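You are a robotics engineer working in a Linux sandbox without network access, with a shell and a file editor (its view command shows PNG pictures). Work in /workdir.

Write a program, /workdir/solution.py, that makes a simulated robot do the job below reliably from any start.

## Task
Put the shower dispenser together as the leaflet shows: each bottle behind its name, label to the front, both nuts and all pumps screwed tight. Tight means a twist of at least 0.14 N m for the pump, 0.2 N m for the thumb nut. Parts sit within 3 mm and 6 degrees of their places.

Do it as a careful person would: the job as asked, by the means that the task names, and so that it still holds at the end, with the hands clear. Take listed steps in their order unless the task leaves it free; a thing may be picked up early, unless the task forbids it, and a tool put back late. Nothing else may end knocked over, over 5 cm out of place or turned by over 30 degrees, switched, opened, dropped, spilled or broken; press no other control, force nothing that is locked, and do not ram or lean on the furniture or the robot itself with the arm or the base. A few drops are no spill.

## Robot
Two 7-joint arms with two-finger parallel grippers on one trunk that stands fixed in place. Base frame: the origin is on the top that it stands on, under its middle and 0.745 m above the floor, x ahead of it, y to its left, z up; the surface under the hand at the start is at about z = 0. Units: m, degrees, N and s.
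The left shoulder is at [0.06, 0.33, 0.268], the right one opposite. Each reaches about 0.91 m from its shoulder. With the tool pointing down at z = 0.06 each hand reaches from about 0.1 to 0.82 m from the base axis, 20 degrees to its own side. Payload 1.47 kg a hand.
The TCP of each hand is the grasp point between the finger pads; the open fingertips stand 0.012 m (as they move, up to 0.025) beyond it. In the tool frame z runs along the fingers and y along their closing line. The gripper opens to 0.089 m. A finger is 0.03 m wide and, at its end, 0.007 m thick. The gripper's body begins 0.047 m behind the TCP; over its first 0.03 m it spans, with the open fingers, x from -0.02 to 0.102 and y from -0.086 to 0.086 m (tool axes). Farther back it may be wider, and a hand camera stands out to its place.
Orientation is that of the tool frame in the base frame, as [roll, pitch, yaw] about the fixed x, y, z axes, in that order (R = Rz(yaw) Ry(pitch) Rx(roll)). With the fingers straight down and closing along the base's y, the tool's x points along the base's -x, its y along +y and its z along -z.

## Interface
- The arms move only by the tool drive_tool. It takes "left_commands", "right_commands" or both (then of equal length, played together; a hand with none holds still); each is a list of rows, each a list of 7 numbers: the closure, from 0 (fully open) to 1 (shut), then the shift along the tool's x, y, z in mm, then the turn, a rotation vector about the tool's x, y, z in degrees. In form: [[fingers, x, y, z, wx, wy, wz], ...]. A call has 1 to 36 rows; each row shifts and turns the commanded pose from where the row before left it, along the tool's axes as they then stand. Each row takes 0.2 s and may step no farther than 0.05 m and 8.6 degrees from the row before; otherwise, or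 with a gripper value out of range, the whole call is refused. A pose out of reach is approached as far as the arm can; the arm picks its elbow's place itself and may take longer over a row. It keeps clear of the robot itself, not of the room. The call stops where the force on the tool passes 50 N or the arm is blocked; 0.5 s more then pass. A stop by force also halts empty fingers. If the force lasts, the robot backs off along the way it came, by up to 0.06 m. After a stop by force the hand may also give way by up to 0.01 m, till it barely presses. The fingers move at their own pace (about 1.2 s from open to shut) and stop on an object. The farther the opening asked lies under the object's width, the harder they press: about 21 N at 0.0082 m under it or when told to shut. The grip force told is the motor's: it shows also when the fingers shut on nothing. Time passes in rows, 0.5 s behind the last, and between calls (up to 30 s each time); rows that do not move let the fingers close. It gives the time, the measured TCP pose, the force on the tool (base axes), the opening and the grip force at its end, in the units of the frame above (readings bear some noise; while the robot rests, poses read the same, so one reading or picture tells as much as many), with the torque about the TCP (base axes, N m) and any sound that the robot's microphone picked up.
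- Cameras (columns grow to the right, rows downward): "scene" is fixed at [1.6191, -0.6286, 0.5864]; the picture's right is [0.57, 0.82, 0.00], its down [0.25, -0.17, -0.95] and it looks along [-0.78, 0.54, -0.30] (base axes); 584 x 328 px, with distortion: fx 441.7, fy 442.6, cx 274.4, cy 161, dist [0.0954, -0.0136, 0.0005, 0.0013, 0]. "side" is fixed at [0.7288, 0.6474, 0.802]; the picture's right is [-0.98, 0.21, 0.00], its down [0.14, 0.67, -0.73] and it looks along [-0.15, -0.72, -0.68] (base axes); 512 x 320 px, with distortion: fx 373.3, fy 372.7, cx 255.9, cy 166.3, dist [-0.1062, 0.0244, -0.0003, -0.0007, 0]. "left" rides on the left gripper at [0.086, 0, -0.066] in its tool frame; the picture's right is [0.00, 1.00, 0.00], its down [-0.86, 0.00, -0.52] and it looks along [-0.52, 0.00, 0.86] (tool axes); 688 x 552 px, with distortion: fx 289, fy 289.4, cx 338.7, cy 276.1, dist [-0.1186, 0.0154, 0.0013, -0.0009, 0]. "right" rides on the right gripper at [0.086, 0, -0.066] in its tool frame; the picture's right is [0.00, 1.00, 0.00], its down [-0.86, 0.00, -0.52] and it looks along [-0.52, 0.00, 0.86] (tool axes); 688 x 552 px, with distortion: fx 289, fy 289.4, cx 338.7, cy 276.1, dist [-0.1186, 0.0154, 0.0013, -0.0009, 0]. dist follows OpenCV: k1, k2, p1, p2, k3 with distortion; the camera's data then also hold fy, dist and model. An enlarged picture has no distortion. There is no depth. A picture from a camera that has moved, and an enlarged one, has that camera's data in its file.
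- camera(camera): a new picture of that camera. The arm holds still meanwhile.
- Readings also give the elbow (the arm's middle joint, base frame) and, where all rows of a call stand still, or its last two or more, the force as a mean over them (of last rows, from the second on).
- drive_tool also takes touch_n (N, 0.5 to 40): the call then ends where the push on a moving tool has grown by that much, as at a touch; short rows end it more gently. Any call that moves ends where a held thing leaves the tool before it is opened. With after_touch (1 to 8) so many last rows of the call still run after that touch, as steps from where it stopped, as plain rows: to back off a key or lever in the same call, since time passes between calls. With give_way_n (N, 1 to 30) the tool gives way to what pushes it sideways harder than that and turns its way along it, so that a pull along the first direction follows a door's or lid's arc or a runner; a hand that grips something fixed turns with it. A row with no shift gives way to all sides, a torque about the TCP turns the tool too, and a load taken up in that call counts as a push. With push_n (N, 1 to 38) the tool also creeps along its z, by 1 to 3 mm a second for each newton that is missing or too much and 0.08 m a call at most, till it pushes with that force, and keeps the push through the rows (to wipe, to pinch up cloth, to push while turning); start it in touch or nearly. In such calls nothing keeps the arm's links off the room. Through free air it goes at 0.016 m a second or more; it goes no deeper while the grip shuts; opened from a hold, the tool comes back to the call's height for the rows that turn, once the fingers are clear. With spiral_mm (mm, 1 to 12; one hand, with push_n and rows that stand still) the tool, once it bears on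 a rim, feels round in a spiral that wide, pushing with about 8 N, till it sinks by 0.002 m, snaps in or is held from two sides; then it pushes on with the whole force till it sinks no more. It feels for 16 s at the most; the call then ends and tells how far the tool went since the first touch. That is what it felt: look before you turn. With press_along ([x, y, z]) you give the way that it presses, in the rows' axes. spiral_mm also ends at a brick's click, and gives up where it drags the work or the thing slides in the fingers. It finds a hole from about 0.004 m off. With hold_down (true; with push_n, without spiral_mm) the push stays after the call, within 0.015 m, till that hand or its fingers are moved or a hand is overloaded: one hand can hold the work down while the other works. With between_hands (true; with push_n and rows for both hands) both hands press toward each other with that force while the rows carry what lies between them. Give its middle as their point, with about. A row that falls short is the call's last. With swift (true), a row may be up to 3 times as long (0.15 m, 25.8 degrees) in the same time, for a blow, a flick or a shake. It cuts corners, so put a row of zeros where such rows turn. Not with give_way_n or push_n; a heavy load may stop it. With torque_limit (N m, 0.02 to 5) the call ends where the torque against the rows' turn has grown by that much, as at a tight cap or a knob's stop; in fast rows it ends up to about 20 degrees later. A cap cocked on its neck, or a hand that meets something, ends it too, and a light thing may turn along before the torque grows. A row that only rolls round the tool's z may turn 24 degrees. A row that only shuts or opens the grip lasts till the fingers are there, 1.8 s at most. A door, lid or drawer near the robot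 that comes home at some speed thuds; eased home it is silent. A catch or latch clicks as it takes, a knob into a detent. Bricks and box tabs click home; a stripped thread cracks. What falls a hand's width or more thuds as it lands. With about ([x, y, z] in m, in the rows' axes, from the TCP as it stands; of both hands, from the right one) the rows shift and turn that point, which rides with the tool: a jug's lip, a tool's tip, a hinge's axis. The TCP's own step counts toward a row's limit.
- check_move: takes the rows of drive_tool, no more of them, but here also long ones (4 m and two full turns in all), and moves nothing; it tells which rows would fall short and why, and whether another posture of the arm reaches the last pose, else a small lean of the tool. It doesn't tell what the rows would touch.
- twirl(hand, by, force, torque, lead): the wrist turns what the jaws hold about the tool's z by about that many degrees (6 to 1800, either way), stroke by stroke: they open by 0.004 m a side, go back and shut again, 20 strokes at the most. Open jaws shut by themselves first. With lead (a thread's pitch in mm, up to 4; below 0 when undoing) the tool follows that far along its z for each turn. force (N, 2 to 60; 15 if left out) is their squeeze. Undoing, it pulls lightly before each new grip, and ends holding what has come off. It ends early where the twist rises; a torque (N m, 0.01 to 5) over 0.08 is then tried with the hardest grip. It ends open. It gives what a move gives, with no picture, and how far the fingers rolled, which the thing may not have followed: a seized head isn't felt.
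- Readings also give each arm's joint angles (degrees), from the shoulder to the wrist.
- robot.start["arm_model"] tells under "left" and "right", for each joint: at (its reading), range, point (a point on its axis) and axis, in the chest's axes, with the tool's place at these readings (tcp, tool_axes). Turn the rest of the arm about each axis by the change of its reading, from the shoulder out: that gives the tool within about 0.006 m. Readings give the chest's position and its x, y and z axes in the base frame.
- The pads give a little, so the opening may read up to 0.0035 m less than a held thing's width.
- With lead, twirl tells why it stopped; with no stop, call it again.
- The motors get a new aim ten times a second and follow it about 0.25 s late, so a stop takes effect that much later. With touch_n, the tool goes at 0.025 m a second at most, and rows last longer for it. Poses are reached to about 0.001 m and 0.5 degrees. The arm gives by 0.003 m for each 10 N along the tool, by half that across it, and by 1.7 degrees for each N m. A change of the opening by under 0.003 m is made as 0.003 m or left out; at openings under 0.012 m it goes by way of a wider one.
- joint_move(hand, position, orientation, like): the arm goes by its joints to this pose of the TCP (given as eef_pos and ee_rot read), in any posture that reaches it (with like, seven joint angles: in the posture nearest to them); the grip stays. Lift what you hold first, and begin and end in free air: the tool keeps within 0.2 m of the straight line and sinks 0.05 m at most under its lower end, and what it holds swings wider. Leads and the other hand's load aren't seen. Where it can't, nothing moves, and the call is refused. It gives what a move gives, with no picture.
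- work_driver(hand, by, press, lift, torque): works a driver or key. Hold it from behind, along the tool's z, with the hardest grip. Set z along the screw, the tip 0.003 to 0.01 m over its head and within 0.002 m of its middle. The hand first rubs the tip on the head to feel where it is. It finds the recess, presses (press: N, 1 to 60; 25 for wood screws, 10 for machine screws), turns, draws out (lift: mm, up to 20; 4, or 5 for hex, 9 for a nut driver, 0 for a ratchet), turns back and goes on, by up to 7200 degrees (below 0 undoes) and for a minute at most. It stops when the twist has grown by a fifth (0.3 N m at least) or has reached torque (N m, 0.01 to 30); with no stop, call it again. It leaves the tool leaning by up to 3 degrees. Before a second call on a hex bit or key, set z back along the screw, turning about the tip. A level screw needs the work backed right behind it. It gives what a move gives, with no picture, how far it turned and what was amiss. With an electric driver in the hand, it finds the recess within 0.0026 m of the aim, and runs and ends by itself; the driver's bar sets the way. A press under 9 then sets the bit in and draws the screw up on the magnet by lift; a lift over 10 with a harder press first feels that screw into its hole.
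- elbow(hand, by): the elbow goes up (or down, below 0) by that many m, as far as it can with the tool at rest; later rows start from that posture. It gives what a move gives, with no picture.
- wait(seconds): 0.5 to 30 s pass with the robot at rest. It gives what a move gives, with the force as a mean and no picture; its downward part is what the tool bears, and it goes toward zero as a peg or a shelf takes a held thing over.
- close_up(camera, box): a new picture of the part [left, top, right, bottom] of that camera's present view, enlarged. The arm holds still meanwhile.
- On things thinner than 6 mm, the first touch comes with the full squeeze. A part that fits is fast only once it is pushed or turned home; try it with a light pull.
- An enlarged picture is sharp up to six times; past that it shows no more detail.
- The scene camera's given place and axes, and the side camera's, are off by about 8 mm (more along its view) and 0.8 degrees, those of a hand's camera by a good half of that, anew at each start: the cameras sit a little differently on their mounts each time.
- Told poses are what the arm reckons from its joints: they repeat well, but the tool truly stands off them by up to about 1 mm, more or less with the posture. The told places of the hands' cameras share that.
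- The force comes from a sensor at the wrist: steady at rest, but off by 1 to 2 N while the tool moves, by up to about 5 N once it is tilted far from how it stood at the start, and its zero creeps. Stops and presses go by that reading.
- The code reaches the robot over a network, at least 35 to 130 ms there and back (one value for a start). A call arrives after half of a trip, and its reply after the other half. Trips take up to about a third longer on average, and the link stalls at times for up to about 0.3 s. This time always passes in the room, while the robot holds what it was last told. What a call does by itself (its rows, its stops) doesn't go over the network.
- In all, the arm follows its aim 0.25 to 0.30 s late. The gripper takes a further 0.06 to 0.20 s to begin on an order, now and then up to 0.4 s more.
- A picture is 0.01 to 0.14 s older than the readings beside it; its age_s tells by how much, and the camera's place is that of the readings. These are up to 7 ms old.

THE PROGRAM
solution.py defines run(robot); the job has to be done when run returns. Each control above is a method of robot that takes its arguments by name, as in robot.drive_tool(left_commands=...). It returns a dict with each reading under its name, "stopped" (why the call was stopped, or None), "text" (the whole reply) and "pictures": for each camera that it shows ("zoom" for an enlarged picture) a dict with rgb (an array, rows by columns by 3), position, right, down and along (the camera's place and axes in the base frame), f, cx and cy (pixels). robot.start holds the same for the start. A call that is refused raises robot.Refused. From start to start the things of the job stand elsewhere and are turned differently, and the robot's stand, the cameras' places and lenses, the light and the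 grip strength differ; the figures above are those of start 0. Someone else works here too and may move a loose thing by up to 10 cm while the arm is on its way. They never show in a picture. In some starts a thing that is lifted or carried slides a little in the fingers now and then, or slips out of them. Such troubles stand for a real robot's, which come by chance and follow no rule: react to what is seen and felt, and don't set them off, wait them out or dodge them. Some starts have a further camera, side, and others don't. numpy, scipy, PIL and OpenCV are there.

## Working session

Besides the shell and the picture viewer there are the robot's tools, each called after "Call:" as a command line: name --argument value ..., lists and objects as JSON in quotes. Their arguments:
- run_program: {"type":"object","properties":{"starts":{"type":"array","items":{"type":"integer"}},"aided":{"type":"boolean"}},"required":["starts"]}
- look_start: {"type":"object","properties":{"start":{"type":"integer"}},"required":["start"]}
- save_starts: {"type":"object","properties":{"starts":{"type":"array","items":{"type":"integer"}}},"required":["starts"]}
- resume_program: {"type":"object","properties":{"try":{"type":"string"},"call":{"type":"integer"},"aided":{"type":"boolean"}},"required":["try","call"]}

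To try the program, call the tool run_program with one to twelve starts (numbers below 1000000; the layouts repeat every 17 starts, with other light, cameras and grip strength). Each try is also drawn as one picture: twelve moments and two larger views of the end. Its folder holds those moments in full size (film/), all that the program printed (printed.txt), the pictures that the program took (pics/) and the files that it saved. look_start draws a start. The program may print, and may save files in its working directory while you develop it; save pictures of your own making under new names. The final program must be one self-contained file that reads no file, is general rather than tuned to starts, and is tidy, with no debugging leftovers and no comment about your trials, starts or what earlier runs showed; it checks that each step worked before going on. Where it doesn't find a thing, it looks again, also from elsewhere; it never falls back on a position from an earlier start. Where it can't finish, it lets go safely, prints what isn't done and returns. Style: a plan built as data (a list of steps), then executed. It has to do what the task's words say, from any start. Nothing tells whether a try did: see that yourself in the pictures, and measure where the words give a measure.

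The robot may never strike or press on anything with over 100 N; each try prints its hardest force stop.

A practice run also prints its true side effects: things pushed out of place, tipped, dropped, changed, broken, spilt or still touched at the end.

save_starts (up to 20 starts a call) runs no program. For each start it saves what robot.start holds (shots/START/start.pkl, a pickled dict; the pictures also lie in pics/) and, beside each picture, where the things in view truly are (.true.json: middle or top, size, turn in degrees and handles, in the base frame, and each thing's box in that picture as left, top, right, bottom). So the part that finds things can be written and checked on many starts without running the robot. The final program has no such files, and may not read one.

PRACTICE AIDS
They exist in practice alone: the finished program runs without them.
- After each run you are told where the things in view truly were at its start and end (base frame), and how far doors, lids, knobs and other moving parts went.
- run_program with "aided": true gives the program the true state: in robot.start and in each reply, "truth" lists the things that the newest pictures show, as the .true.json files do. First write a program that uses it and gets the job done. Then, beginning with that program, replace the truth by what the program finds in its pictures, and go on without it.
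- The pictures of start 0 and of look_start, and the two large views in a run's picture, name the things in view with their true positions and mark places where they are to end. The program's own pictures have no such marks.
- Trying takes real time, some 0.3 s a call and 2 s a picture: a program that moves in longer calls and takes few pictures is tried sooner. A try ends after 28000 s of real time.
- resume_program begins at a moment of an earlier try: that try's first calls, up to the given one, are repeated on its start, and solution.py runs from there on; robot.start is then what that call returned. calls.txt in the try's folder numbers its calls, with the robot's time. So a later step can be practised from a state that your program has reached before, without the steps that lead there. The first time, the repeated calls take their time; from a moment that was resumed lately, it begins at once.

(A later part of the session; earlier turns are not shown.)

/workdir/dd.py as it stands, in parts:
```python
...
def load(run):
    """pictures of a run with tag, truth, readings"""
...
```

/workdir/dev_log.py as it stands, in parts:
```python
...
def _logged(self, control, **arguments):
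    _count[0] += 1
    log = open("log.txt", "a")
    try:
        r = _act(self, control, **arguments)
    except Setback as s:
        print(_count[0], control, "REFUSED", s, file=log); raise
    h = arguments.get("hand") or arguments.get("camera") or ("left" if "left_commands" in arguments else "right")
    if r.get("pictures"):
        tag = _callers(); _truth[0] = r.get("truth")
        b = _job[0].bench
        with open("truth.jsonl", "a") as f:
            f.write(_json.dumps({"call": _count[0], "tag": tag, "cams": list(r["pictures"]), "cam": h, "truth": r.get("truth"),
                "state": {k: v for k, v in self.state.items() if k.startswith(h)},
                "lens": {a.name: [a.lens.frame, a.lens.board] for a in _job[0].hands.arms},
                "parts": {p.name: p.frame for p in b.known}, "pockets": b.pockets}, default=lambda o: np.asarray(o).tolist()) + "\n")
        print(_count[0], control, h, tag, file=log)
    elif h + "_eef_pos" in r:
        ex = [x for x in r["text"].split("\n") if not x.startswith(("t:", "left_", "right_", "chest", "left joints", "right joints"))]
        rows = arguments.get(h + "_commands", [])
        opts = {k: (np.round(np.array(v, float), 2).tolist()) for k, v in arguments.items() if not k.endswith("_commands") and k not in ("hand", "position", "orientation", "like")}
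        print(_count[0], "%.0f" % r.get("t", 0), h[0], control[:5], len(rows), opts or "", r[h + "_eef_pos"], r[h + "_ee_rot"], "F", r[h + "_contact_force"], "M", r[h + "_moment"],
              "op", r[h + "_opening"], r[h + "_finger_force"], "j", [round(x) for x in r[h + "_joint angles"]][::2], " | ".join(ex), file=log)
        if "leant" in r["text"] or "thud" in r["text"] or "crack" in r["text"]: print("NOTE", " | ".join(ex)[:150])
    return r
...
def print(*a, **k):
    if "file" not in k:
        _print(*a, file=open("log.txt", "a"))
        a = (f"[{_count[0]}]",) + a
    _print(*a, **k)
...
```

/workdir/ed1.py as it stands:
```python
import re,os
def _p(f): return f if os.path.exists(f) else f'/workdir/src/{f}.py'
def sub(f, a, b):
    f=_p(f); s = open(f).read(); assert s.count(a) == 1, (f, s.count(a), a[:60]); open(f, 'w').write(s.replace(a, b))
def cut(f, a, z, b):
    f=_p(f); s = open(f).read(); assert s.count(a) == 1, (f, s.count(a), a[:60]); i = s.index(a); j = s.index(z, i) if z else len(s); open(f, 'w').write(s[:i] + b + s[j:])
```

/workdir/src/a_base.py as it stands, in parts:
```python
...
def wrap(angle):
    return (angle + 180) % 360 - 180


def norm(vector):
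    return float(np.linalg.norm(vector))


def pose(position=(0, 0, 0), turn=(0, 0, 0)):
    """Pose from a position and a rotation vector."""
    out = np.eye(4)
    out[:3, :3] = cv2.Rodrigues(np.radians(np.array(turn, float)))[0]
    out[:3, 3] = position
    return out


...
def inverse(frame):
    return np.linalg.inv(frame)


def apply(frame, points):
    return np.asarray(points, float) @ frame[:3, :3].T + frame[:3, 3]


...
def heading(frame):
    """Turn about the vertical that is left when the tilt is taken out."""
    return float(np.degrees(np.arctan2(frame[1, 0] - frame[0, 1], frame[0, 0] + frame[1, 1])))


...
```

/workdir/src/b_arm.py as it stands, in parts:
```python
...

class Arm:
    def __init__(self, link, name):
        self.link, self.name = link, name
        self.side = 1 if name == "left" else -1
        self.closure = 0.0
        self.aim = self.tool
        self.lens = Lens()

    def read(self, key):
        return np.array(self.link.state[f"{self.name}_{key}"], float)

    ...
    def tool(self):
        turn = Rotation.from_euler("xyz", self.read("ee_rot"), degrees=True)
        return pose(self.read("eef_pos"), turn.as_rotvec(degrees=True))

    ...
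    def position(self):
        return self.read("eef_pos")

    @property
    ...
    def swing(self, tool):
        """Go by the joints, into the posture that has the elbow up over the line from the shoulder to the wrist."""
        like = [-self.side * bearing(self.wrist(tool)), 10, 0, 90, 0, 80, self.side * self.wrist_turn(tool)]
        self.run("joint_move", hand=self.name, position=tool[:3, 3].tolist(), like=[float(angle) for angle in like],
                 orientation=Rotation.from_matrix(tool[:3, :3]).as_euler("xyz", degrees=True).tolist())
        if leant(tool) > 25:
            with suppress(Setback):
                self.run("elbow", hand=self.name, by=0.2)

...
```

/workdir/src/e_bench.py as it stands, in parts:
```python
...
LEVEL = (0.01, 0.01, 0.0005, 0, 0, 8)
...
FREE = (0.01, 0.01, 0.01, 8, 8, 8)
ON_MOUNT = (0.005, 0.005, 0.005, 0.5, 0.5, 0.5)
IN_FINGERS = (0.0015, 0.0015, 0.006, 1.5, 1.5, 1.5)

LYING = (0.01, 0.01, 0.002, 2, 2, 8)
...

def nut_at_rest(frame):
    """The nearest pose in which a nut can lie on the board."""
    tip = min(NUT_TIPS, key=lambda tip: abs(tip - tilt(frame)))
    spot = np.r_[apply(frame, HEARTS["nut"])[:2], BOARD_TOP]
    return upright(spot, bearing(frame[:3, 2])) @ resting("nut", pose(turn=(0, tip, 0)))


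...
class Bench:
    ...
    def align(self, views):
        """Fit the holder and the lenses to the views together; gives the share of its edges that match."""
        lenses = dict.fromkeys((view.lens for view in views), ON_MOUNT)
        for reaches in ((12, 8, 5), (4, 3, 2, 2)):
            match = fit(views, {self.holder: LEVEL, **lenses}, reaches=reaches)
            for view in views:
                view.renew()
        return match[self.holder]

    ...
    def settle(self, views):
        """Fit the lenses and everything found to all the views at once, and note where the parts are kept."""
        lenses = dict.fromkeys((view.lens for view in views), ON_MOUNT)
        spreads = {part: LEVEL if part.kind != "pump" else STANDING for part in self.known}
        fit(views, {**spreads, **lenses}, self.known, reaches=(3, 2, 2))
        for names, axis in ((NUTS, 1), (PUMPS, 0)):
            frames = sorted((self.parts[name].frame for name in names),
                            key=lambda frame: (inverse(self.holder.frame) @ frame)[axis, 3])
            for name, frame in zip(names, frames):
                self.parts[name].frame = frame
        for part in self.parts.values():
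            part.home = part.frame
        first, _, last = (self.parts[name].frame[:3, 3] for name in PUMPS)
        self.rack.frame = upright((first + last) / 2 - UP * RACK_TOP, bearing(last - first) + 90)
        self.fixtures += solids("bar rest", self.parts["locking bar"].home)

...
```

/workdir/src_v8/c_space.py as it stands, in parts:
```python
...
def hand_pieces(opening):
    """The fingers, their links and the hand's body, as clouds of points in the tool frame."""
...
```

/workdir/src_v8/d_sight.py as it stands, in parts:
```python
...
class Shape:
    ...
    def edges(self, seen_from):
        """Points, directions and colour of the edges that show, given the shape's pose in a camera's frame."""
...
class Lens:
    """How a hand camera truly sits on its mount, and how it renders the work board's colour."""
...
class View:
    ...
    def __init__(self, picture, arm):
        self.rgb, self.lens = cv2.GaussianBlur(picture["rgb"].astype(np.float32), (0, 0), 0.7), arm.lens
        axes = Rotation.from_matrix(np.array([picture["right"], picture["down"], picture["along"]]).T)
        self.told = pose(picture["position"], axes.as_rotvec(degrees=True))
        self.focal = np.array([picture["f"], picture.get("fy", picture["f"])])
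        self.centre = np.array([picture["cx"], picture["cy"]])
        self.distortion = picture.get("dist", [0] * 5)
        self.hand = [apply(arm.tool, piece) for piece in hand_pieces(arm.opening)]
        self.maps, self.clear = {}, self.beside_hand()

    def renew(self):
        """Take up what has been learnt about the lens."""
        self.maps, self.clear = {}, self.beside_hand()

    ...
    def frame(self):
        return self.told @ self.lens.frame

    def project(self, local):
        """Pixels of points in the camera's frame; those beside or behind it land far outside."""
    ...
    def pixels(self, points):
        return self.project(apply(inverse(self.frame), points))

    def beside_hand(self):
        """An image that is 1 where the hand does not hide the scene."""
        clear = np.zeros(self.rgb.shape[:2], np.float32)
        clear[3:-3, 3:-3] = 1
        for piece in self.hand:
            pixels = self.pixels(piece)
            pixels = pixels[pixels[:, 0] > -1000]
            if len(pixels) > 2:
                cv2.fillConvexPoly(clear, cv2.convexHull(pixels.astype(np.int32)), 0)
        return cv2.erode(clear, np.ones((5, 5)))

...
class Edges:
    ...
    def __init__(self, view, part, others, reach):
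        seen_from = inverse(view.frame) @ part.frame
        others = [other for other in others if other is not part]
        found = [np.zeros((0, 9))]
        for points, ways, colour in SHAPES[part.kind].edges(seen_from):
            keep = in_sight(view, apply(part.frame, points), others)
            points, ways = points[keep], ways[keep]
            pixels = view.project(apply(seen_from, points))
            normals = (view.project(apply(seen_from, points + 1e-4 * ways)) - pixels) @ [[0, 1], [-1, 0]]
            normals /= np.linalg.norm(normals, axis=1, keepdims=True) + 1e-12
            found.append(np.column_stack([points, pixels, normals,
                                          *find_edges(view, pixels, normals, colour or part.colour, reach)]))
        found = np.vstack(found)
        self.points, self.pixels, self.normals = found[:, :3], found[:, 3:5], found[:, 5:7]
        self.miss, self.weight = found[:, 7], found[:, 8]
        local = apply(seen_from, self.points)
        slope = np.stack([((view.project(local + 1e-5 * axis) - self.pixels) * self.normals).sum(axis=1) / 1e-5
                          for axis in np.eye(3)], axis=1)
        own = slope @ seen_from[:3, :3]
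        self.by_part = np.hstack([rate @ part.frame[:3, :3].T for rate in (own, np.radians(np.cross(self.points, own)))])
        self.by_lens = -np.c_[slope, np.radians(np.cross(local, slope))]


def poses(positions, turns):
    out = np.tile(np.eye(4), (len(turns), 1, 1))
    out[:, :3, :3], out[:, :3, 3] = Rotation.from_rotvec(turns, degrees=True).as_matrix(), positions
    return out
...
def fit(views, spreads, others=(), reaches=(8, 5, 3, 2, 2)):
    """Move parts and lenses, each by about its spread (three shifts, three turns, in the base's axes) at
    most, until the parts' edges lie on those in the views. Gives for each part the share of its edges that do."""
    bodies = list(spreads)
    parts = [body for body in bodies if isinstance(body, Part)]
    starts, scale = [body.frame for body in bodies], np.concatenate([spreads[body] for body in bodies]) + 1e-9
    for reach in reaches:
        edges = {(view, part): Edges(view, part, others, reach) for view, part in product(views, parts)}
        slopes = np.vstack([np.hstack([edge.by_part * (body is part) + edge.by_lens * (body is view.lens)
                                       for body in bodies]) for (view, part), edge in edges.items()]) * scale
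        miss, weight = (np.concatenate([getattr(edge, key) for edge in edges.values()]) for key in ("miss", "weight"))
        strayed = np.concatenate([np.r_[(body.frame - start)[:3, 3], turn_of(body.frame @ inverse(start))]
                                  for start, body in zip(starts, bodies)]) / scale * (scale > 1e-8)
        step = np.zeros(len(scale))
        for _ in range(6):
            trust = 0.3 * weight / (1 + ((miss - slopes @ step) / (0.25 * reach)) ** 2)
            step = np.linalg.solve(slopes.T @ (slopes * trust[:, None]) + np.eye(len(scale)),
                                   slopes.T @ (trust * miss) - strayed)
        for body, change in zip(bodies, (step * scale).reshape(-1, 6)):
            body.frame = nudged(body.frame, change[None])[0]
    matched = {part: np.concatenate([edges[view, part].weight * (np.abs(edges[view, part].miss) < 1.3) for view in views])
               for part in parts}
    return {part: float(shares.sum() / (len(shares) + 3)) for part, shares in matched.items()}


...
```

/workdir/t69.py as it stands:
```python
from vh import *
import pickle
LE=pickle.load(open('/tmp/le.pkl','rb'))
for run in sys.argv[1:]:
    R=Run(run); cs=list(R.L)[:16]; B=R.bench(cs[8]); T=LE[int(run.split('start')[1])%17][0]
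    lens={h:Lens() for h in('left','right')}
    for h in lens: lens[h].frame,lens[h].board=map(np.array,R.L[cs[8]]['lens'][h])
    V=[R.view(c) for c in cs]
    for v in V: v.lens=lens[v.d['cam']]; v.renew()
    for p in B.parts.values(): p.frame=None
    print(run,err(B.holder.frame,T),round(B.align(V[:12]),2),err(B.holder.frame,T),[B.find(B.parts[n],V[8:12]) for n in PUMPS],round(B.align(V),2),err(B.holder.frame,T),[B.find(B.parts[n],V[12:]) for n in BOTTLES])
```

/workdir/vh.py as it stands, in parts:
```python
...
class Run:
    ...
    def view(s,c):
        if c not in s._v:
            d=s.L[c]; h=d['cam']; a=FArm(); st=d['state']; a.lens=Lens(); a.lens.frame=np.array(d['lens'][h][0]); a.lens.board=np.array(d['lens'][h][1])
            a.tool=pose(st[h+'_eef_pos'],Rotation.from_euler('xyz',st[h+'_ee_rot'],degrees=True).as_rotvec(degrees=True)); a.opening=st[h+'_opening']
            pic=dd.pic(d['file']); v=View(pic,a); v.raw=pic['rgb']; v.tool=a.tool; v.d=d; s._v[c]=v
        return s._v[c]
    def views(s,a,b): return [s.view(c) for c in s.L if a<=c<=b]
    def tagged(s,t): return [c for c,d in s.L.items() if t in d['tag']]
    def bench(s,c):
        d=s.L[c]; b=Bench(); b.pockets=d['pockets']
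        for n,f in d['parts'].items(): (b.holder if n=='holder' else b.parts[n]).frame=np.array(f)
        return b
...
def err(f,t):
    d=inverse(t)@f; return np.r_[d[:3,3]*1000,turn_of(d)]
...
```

```bash
cd /workdir && cat >> t69.py <<'EOF'
    for k in range(3): print(round(B.align(V),2),err(B.holder.frame,T),[err(l.frame,np.eye(4)) for l in lens.values()])
    for h in lens:
        W=[v for v in V if v.lens is lens[h]]; B.align(W); print(h,round(B.align(W),2),err(B.holder.frame,T),err(lens[h].frame,np.eye(4)))
    for v in V:
        t=replace(B.holder); m=fit([v],{t:LEVEL})[t]; print(v.d['call'],v.d['cam'][0],round(m,2),err(t.frame,T)[[0,1,5]],end='; ')
EOF
python3 t69.py 045_start109 | sed 's/np.//g; s/array//g' | tr -s ' '
```

```text
045_start109 [-0.4 0.2 -0.2 0. 0. 1.9] 0.82 [-0.1 0. -0.2 0. -0. 1.1] [True_, True_, True_] 0.8 [-0.2 -0.3 -0.2 0. -0. 0.5] [True_, True_, True_]
0.8 [-0.2 -0.3 -0.2 0. -0. 0.5] [([-2.9, 1.8, -6.9, 0. , 0.8, -0.3]), ([-1.3, 0.7, 7.2, -0.1, 0.4, -0.8])]
0.8 [-0.2 -0.3 -0.2 0. -0. 0.5] [([-2.9, 1.8, -6.9, 0. , 0.8, -0.3]), ([-1.3, 0.7, 7.2, -0.1, 0.4, -0.8])]
0.8 [-0.2 -0.3 -0.2 0. -0. 0.5] [([-2.9, 1.8, -6.9, 0. , 0.8, -0.3]), ([-1.3, 0.7, 7.2, -0.1, 0.4, -0.8])]
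left 0.91 [-1.9 0.2 -0.2 0. -0. 0.2] [ 0.5 1.9 -6.1 -0. 0.3 -0. ]
right 0.95 [ 1.3 -0. -0.2 0. -0. -0.1] [ 1.9 0.4 6. -0.1 -0.1 -0.5]
4 r 0.93 [ 1.4 0.1 -0. ]; 6 r 0.94 [ 1.4 0.4 -0.1]; 8 r 0.93 [ 1.2 -0.2 -0. ]; 10 r 0.95 [ 1.4 -0.6 -0.1]; 15 l 0.91 [-1.9 0.9 0.2]; 17 l 0.92 [-1.9 0.5 0.2]; 19 l 0.92 [-1.8 0.3 0. ]; 21 l 0.91 [-2. 0.5 0.2]; 24 l 0.93 [-1.7 -0.1 0.2]; 26 l 0.92 [-2.3 -0.5 0.3]; 28 l 0.87 [-1.8 -2.9 0.4]; 30 l 0.91 [-1.9 -2.4 -0. ]; 35 r 0.79 [1.3 0.7 0.1]; 37 r 0.93 [ 1.4 0.9 -0. ]; 39 r 0.95 [ 1.3 -0.3 -0.1]; 41 r 0.95 [ 1.3 -0. -0.1]; 
```

```bash
cd /workdir && python3 - <<'EOF'
from ed1 import *
sub('b_arm','''class Arm:
''','''class Offset:
    """How far a tool truly stands from where its arm reckons it to be."""

    def __init__(self):
        self.frame = np.eye(4)


class Arm:
''')
sub('b_arm','''        self.aim = self.tool
        self.lens = Lens()
''','''        self.offset, self.lens = Offset(), Lens()
        self.aim = self.tool
''')
sub('b_arm','''        return pose(self.read("eef_pos"), turn''','''        return pose(self.position, turn''')
sub('b_arm','''        return self.read("eef_pos")
''','''        return apply(self.offset.frame, self.read("eef_pos"))
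''')
sub('b_arm','''        self.run("joint_move", hand=self.name, position=tool[:3, 3].tolist(), like''','''        told = inverse(self.offset.frame) @ tool
        self.run("joint_move", hand=self.name, position=told[:3, 3].tolist(), like''')
sub('d_sight','''        self.rgb, self.lens = cv2.GaussianBlur(picture["rgb"].astype(np.float32), (0, 0), 0.7), arm.lens
''','''        self.rgb = cv2.GaussianBlur(picture["rgb"].astype(np.float32), (0, 0), 0.7)
        self.offset, self.lens = arm.offset, arm.lens
''')
sub('d_sight','''        self.hand = [apply(arm.tool, piece) for piece in hand_pieces(arm.opening)]
''','''        self.hand = [apply(inverse(self.offset.frame @ self.told) @ arm.tool, piece) for piece in hand_pieces(arm.opening)]
''')
sub('d_sight','''        return self.told @ self.lens.frame''','''        return self.offset.frame @ self.told @ self.lens.frame''')
sub('d_sight','''            pixels = self.pixels(piece)
''','''            pixels = self.project(apply(inverse(self.lens.frame), piece))
''')
sub('d_sight','''        slopes = np.vstack([np.hstack([edge.by_part * (body is part) + edge.by_lens * (body is view.lens)
                                       for body in bodies]) for (view, part), edge in edges.items()]) * scale
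''','''        slopes = np.vstack([np.hstack([edge.slopes(body) for body in bodies]) for edge in edges.values()]) * scale
''')
sub('d_sight','''        self.by_part = np.hstack([rate @ part.frame[:3, :3].T for rate in (own, np.radians(np.cross(self.points, own)))])
        self.by_lens = -np.c_[slope, np.radians(np.cross(local, slope))]
''','''        by_part = np.hstack([rate @ part.frame[:3, :3].T for rate in (own, np.radians(np.cross(self.points, own)))])
        self.rates = {part: by_part, view.offset: -by_part, view.lens: -np.c_[slope, np.radians(np.cross(local, slope))]}

    def slopes(self, body):
        """How far the points move in the picture as the body is shifted and turned."""
        return self.rates.get(body, np.zeros((len(self.points), 6)))
''')
sub('d_sight','''    """Move parts and lenses, each by about its spread (three shifts, three turns, in the base's axes) at
    most, until''','''    """Move parts, lenses and offsets, each by about its spread (three shifts, three turns, in the base's axes) at
    most, until''')
sub('e_bench','''ON_MOUNT = (0.005, 0.005, 0.005, 0.5, 0.5, 0.5)
''','''ON_MOUNT = (0.005, 0.005, 0.005, 0.5, 0.5, 0.5)
RECKONED = (0.001, 0.001, 0, 0, 0, 0)
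''')
sub('e_bench','''def nut_at_rest(frame):''','''def cameras_of(views):
    """What a fit may change in the places of the cameras that took these views."""
    return {body: spread for view in views for body, spread in ((view.lens, ON_MOUNT), (view.offset, RECKONED))}


def nut_at_rest(frame):''')
sub('e_bench','''        """Fit the holder and the lenses to the views together; gives the share of its edges that match."""
        lenses = dict.fromkeys((view.lens for view in views), ON_MOUNT)
''','''        """Fit the holder and the cameras to the views together; gives the share of its edges that match."""
''')
sub('e_bench','''{self.holder: LEVEL, **lenses}''','''{self.holder: LEVEL, **cameras_of(views)}''')
sub('e_bench','''        """Fit the lenses and everything found to all the views at once, and note where the parts are kept."""
        lenses = dict.fromkeys((view.lens for view in views), ON_MOUNT)
''','''        """Fit the cameras and everything found to all the views at once, and note where the parts are kept."""
''')
sub('e_bench','''{**spreads, **lenses}''','''{**spreads, **cameras_of(views)}''')
sub('dev_log.py','''[a.lens.frame, a.lens.board]''','''[a.lens.frame, a.lens.board, a.offset.frame]''')
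sub('vh.py','''            a.tool=pose(st''','''            a.offset=Offset(); a.offset.frame=np.array((d['lens'][h]+[np.eye(4)])[2])
            a.tool=a.offset.frame@pose(st''')
EOF
cat > t69.py <<'EOF'
from vh import *
import pickle
LE=pickle.load(open('/tmp/le.pkl','rb'))
for run in sys.argv[1:]:
    R=Run(run); k=next(i for i,c in enumerate(R.L) if R.L[c]['pockets']); cs=list(R.L)[k-8:k+8]; T=LE[int(run.split('start')[1])%17][0]
    if k<8: continue
    B=R.bench(cs[0]); lens={h:Lens() for h in('left','right')}; off={h:Offset() for h in lens}
    for h in lens: lens[h].board=np.array(R.L[cs[8]]['lens'][h][1])
    V=[R.view(c) for c in cs]
    for v in V: v.lens=lens[v.d['cam']]; v.offset=off[v.d['cam']]; v.renew()
    yaw=lambda: round(wrap(2*heading(inverse(T)@B.holder.frame))/2,2)
    m1=B.align(V[:8]); y1=yaw(); m2=B.align(V); take=R.tagged('take')[:1]
    old={h:np.array(R.L[(take or cs[-1:])[0]]['lens'][h][0]) for h in lens}
    P=(0,0,.17)
    print(run[:3]+run[9:],round(m1,2),y1,round(m2,2),yaw(),'L-R',(off['left'].frame-off['right'].frame)[:2,3]*1000,'aim change',*[np.round(norm(apply(lens[h].frame,P)-apply(old[h],P))*1000,1) for h in lens],flush=True)
EOF
cd runs; L=$(ls -d 045* 044* 042*); cd ..; python3 t69.py $L | tr -s ' '
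```

```text
04255 0.94 0.19 0.93 0.03 L-R [1. 0.4] aim change 0.4 0.9
04256 0.94 -0.1 0.93 0.03 L-R [0.4 0.4] aim change 0.8 0.7
04257 0.96 0.07 0.95 0.02 L-R [0.7 0.5] aim change 0.3 1.4
04258 0.95 -0.11 0.95 0.0 L-R [-0.2 0.4] aim change 0.7 0.9
04259 0.95 -0.04 0.94 0.03 L-R [0.9 2.7] aim change 1.0 1.6
04260 0.91 0.17 0.88 -0.07 L-R [-1.5 1.9] aim change 2.3 1.0
04261 0.94 -0.31 0.93 0.02 L-R [0.3 0.7] aim change 0.3 1.1
04262 0.91 0.06 0.9 0.04 L-R [0.3 0.1] aim change 0.2 0.8
04463 0.94 -0.07 0.91 0.0 L-R [-0.1 -0.7] aim change 0.9 0.8
04466 0.9 0.01 0.88 0.02 L-R [-0.6 0.5] aim change 1.2 1.1
04467 0.95 -0.22 0.95 -0.05 L-R [0.1 0.7] aim change 1.1 1.1
04471 0.96 -0.37 0.96 -0.0 L-R [-0.5 -0.9] aim change 0.9 0.8
04477 0.93 -0.14 0.91 0.1 L-R [ 0.9 -0.3] aim change 0.4 0.8
0448 0.93 0.07 0.92 0.05 L-R [-1.5 -0.3] aim change 0.7 0.6
045102 0.96 0.26 0.94 -0.07 L-R [-0.4 0.5] aim change 1.1 0.9
045103 0.95 -0.27 0.94 -0.01 L-R [-0.1 0.4] aim change 1.0 0.6
045104 0.92 0.13 0.91 0.02 L-R [-0.4 0.4] aim change 0.7 0.9
045107 0.94 -0.04 0.92 0.07 L-R [-0.2 -0.2] aim change 0.8 0.5
045108 0.96 -0.11 0.94 0.18 L-R [-2.9 -0.7] aim change 0.4 1.9
045109 0.95 0.09 0.93 0.03 L-R [ 3.3 -0.3] aim change 0.6 1.3
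045115 0.93 -0.25 0.92 0.02 L-R [-0.7 0.1] aim change 0.7 0.6
045116 0.94 -0.13 0.93 -0.05 L-R [0.7 0.7] aim change 0.5 1.3
```

```bash
cd /workdir && ls && wc -l src/*.py
```

```text
ba0.py
build.sh
c004.npy
dd.py
dev_bar.py
dev_drop.py
dev_exp1.py
dev_exp2.py
dev_exp3.py
dev_exp4.py
dev_log.py
dev_nopump.py
dev_noscrew.py
dev_rack.py
dev_stage.py
dev_truth_bench.py
e10.py
e11.py
e12.py
e13.py
e14.py
e15.py
e16.py
e17.py
e18.py
e19.py
e2.py
e20.py
e21.py
e3.py
e5.py
e6.py
e7.py
e8.py
e9.py
ed1.py
falls.py
fk.py
lg.sh
lib0.py
lib1.py
m1.py
m2.py
m3.py
mock.py
mont.py
off.py
pics
runs
shots
solution.py
src
src_v1
src_v2
src_v3
src_v4
src_v5
src_v6
src_v7
src_v8
st1.py
start0
t1.py
t10.py
t11.py
t12.py
t13.py
t14.py
t15.py
t16.py
t17.py
t18.py
t19.py
t2.py
t20.py
t21.py
t22.py
t23.py
t24.py
t25.py
t26.py
t3.py
t30.py
t31.py
t32.py
t33.py
t34.py
t35.py
t36.py
t37.py
t38.py
t39.py
t4.py
t40.py
t41.py
t42.py
t43.py
t44.py
t45.py
t46.py
t5.py
t50.py
t51.py
t52.py
t53.py
t54.py
t55.py
t6.py
t60.py
t61.py
t62.py
t63.py
t64.py
t65.py
t66.py
t67.py
t68.py
t69.py
t7.py
t8.py
t9.py
truth_tab.py
v
vh.py
  135 src/a_base.py
  210 src/b_arm.py
   92 src/c_space.py
  360 src/d_sight.py
  396 src/e_bench.py
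  503 src/f_hands.py
  304 src/g_job.py
 2000 total
```

```bash
cd /workdir && cat src/a_base.py src/b_arm.py
```

```text
"""Assemble the shower dispenser: three bottles, the locking bar, two thumb nuts, three pumps.

Poses are 4x4 matrices in the base frame. A part's frame has its origin under the middle of its
foot, z up and x toward its front (name plates, label, nozzle). Lengths in m, angles in degrees.
"""
from contextlib import suppress
from dataclasses import dataclass, replace
from functools import cache
from itertools import cycle, islice, permutations, product

import cv2
import numpy as np
from scipy.spatial import ConvexHull
from scipy.spatial.transform import Rotation

# ---------------------------------------------------------------- dimensions of the kit

BOARD_TOP = 0.009
BASE_HALF, BASE_TOP = (0.045, 0.140), 0.012
POCKET_YS, POCKET_HALF, POCKET_TOP = (-0.07, 0.0, 0.07), 0.031, 0.037
POST_YS, POST_RADIUS, POST_TOP, STUD_TOP = (-0.122, 0.122), 0.007, 0.117, 0.136
BOTTLE_HALF, BOTTLE_SHOULDER, BOTTLE_TOP = 0.025, 0.105, 0.131
NECK_RADIUS, MOUTH_RADIUS = 0.012, 0.0095
BAR_HALF, BAR_THICK, BAR_REST = (0.022, 0.137), 0.006, 0.012
NUT_RADIUS, NUT_HEIGHT = 0.0123, 0.016
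COLLAR_RADIUS, COLLAR_HEIGHT, HEAD_RADIUS, PUMP_TOP = 0.016, 0.016, 0.0113, 0.040
NOZZLE_REACH, BARREL_RADIUS, TUBE_RADIUS, TUBE_LENGTH = 0.032, 0.0057, 0.003, 0.100
RACK_HALF, RACK_ENDS, RACK_SHELF, RACK_TOP = 0.021, (-0.114, 0.124), 0.036, 0.112
COLLAR_SEAT = 0.1192


@dataclass(frozen=True)
class Thread:
    """Its pitch, the turn from its start until it is tight, the twist to feel, and the last pull after that."""
    pitch: float
    travel: float
    twist: float
    last_pull: int

    @property
    def depth(self):
        return self.pitch * self.travel / 360


THREADS = {"nut": Thread(0.001, 2160, 0.22, 75), "pump": Thread(0.003, 714, 0.17, 9)}

# ---------------------------------------------------------------- the robot

FULL_OPENING = 0.0888
SHOULDER = {"left": np.array([0.06, 0.33, 0.268]), "right": np.array([0.06, -0.33, 0.268])}
UPPER_ARM, FOREARM, WRIST_OFFSET, HAND_LENGTH = 0.298, 0.351, 0.076, 0.247
CAMERA = np.array([0.086, 0.0, -0.066])
WRIST_RANGE = 150
UP = np.array([0.0, 0.0, 1.0])
DOWN = np.diag([1.0, -1.0, -1.0, 1.0])


class Setback(Exception):
    """A step did not work out this time; it may be tried again."""


class Refusal(Setback):
    """The robot turned a call down, so nothing has moved."""


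def wrap(angle):
    return (angle + 180) % 360 - 180


def norm(vector):
    return float(np.linalg.norm(vector))


def pose(position=(0, 0, 0), turn=(0, 0, 0)):
    """Pose from a position and a rotation vector."""
    out = np.eye(4)
    out[:3, :3] = cv2.Rodrigues(np.radians(np.array(turn, float)))[0]
    out[:3, 3] = position
    return out


def upright(position, yaw):
    return pose(position, (0, 0, yaw))


def raised(frame, height):
    return pose(UP * height) @ frame


def inverse(frame):
    return np.linalg.inv(frame)


def apply(frame, points):
    return np.asarray(points, float) @ frame[:3, :3].T + frame[:3, 3]


def turn_of(frame):
    return Rotation.from_matrix(frame[:3, :3]).as_rotvec(degrees=True)


def heading(frame):
    """Turn about the vertical that is left when the tilt is taken out."""
    return float(np.degrees(np.arctan2(frame[1, 0] - frame[0, 1], frame[0, 0] + frame[1, 1])))


def bearing(vector):
    return float(np.degrees(np.arctan2(vector[1], vector[0])))


def tilt(frame):
    return float(np.degrees(np.arccos(np.clip(frame[2, 2], -1, 1))))


def tool_pose(position, yaw, lean=(0, 0, 0)):
    """Fingers down, the camera toward yaw, then leant about the tool's own axes."""
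    return upright(position, yaw) @ DOWN @ pose(turn=lean)


def tool_yaw(tool):
    return heading(tool @ DOWN)


def tool_lean(tool):
    return turn_of(inverse(tool_pose((0, 0, 0), tool_yaw(tool))) @ tool)


def leant(tool):
    return tilt(tool @ DOWN)


def fingertip_reach(opening):
    """How far the fingertips stand beyond the TCP; the linkage swings on an arc."""
    return -0.0308 + np.sqrt(0.055 ** 2 - ((opening - 0.018) / 2) ** 2)


# ---------------------------------------------------------------- moving

class Link:
    """The connection to the robot, with its latest readings."""

    def __init__(self, robot):
        self.robot = robot
        self.state = dict(robot.start)

    def act(self, control, **arguments):
        try:
            reply = getattr(self.robot, control)(**arguments)
        except self.robot.Refused as refusal:
            raise Refusal(f"{control} was refused: {refusal}") from None
        self.state.update(reply)
        return reply


class Offset:
    """How far a tool truly stands from where its arm reckons it to be."""

    def __init__(self):
        self.frame = np.eye(4)


class Arm:
    def __init__(self, link, name):
        self.link, self.name = link, name
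        self.side = 1 if name == "left" else -1
        self.closure = 0.0
        self.offset, self.lens = Offset(), Lens()
        self.aim = self.tool

    def read(self, key):
        return np.array(self.link.state[f"{self.name}_{key}"], float)

    @property
    def tool(self):
        turn = Rotation.from_euler("xyz", self.read("ee_rot"), degrees=True)
        return pose(self.position, turn.as_rotvec(degrees=True))

    @property
    def position(self):
        return apply(self.offset.frame, self.read("eef_pos"))

    @property
    def opening(self):
        return float(self.read("opening"))

    def azimuth(self, position):
        """The tool's yaw at which the last joint is in the middle of its range."""
        return bearing(position - SHOULDER[self.name])

    def wrist_turn(self, tool):
        return wrap(tool_yaw(tool) - self.azimuth(tool[:3, 3]))

    @property
    def yaw(self):
        """The aimed yaw, counted on past a half turn as the last joint counts it."""
        rough = self.azimuth(self.position) + self.side * self.read("joint angles")[6]
        return rough + wrap(tool_yaw(self.aim) - rough)

    def wrist(self, tool):
        """The way from the shoulder to the middle of the wrist."""
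        axis = tool[:3, 2]
        flange = tool[:3, 3] - HAND_LENGTH * axis - SHOULDER[self.name]
        outward = flange * (1, 1, 0) - (flange[:2] @ axis[:2]) * axis
        return flange - WRIST_OFFSET * outward / norm(outward)

    def spare_reach(self, tool):
        wrist = self.wrist(tool)
        return min(UPPER_ARM + FOREARM - 0.009 - norm(wrist), norm(wrist[:2]) - 0.10 + min(wrist[2], 0))

    def elbow(self, tool):
        """The way from the shoulder to the elbow when that is as high as it goes."""
        wrist = self.wrist(tool)
        way = wrist / norm(wrist)
        above = (UP - way[2] * way) / np.sqrt(1 - way[2] ** 2)
        out = (UPPER_ARM ** 2 - FOREARM ** 2 + norm(wrist) ** 2) / (2 * norm(wrist))
        return out * way + np.sqrt(max(0, UPPER_ARM ** 2 - out ** 2)) * above

    def upper_arm_axis(self, tool):
        return SHOULDER[self.name] + np.outer((0.45, 0.6, 0.8), self.elbow(tool))

    def forearm_points(self, tool):
        """The outline of the elbow and the forearm."""
        girth = np.linspace(0.085, 0.055, 8)[:, None, None] * np.vstack([np.eye(3), -np.eye(3)])
        return (SHOULDER[self.name] + np.linspace(self.elbow(tool), self.wrist(tool), 8)[:, None] + girth).reshape(-1, 3)

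    def reaches(self, tool):
        return self.spare_reach(tool) > 0 and abs(self.wrist_turn(tool)) <= WRIST_RANGE

    def run(self, control, **arguments):
        """Call a control that leaves the aim where the tool is."""
        reply = self.link.act(control, **arguments)
        self.aim = self.tool
        return reply

    def drive(self, rows, **options):
        """Play rows of [shift in m, turn]; returns why they were stopped, or None."""
        for first in range(0, len(rows), 36):
            part = np.array(rows[first:first + 36], float)
            commands = [[self.closure, *(row[:3] * 1000).tolist(), *row[3:].tolist()] for row in part]
            aim = self.aim
            stopped = self.run("drive_tool", **{f"{self.name}_commands": commands}, **options)["stopped"]
            if stopped:
                return stopped
            for row in part:
                aim = aim @ pose(row[:3], row[3:])
            # The readings scatter about the aim, so they correct it only in part.
            slip = inverse(self.aim) @ aim
            if norm(slip[:3, 3]) < 0.002 and norm(turn_of(slip)) < 1:
                self.aim = self.aim @ pose(0.7 * slip[:3, 3], 0.7 * turn_of(slip))
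        return None

    def detour(self, first, last):
        """A waypoint that keeps a wide swing from passing close to the shoulder."""
        ends = [tool[:2, 3] - SHOULDER[self.name][:2] for tool in (first, last)]
        middle = (ends[0] + ends[1]) / 2
        radius = min(map(norm, ends))
        if norm(middle) > min(radius, 0.33) - 0.01:
            return []
        spot = np.r_[SHOULDER[self.name][:2] + middle * radius / norm(middle), first[2, 3]]
        turn = (self.wrist_turn(first) + self.wrist_turn(last)) / 2
        return [tool_pose(spot, self.azimuth(spot) + turn, (tool_lean(first) + tool_lean(last)) / 2)]

    def within_reach(self, tool):
        """The pose, drawn in toward the shoulder as far as the arm needs."""
        inward = upright((0, 0, 0), self.azimuth(tool[:3, 3]))[:3, 0] * -0.01
        for _ in range(15):
            if self.spare_reach(tool) > 0.003 or norm(tool[:2, 3] - SHOULDER[self.name][:2]) < 0.4:
                break
            tool = pose(inward) @ tool
        return tool

    def sweep(self, targets, start, speed=0.1, spin=60, yaw=None):
        """Poses a row apart along straight legs; the wrist takes the way round that its range allows."""
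        poses, here, yaw_here = [], start, self.yaw
        for target in targets:
            yaw_there = self.azimuth(target[:3, 3]) + self.wrist_turn(target) if yaw is None else yaw
            if abs(wrap(yaw_there - yaw_here)) < 20 and abs(self.wrist_turn(target)) > WRIST_RANGE:
                yaw_there = yaw_here + wrap(yaw_there - yaw_here)
            before = np.r_[here[:3, 3], yaw_here, tool_lean(here)]
            change = np.r_[target[:3, 3], yaw_there, tool_lean(target)] - before
            angle = abs(change[3]) + norm(change[4:])
            count = int(np.ceil(max(norm(change[:3]) / speed, angle / spin) / 0.2 - 1e-4))
            weights = np.r_[0.5, np.ones(count - 1), 0.5] if count > 1 else np.ones(count)
            for share in np.cumsum(weights) / weights.sum():
                values = before + share * change
                poses.append(tool_pose(values[:3], values[3], values[4:]))
            here, yaw_here = target, yaw_there
        return poses

    def rows_through(self, targets, speed, spin, yaw=None):
        poses = [self.aim, *self.sweep(targets, self.aim, speed, spin, yaw)]
        steps = [inverse(here) @ there for here, there in zip(poses, poses[1:])]
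        return [np.r_[step[:3, 3], turn_of(step)] for step in steps]

    def move(self, *targets, speed=0.2, yaw=None, brisk=False):
        """Move through free air and make sure of arriving."""
        rows = self.rows_through(targets, speed, 90 if brisk else 42, yaw)
        stopped = self.drive(rows + [np.zeros(6)] * (2 if brisk else 1), **({"swift": True} if brisk else {}))
        if not stopped and not self.stands_at(targets[-1]):
            stopped = self.drive([np.zeros(6)] * 2) or norm(self.read("contact_force")) > 8 and "it met something"
        if not stopped and not self.stands_at(targets[-1]):
            stopped = self.drive(self.rows_through(targets[-1:], 0.05, 20, yaw) + [np.zeros(6)] * 2)
        if stopped or not self.stands_at(targets[-1]):
            raise Setback(f"the {self.name} hand did not arrive ({stopped or 'out of reach'})")

    def stands_at(self, target):
        miss = inverse(target) @ self.tool
        return norm(miss[:3, 3]) < 0.003 and norm(turn_of(miss)) < 2

    def approach(self, target, touch, speed=0.025):
        """Move slowly until something is touched; tells whether it was."""
        return self.drive(self.rows_through([target], speed, 20), touch_n=touch) is not None

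    def look(self, at=None, zoom=1):
        """A picture of the hand's camera, enlarged round a point if asked."""
        view = View(self.link.act("camera", camera=self.name)["pictures"][self.name], self)
        if zoom == 1:
            return view
        size = np.array(view.rgb.shape[1::-1])
        half = size / zoom / 2
        middle = np.clip(view.pixels(at), half, size - half)
        box = [int(edge) for edge in (*(middle - half), *(middle + half))]
        return View(self.link.act("close_up", camera=self.name, box=box)["pictures"]["zoom"], self)

    def set_opening(self, opening):
        """Have the fingers go to this opening during the next move."""
        self.closure = float(np.clip(1 - opening / FULL_OPENING, 0, 1))

    def grip(self, opening=0.0):
        self.set_opening(opening)
        self.drive([np.zeros(6)])

    def swing(self, tool):
        """Go by the joints, into the posture that has the elbow up over the line from the shoulder to the wrist."""
        like = [-self.side * bearing(self.wrist(tool)), 10, 0, 90, 0, 80, self.side * self.wrist_turn(tool)]
        told = inverse(self.offset.frame) @ tool
        self.run("joint_move", hand=self.name, position=told[:3, 3].tolist(), like=[float(angle) for angle in like],
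                 orientation=Rotation.from_matrix(tool[:3, :3]).as_euler("xyz", degrees=True).tolist())
        if leant(tool) > 25:
            with suppress(Setback):
                self.run("elbow", hand=self.name, by=0.2)

    @property
    def strayed(self):
        return abs(self.read("joint angles")[2]) > 25
```

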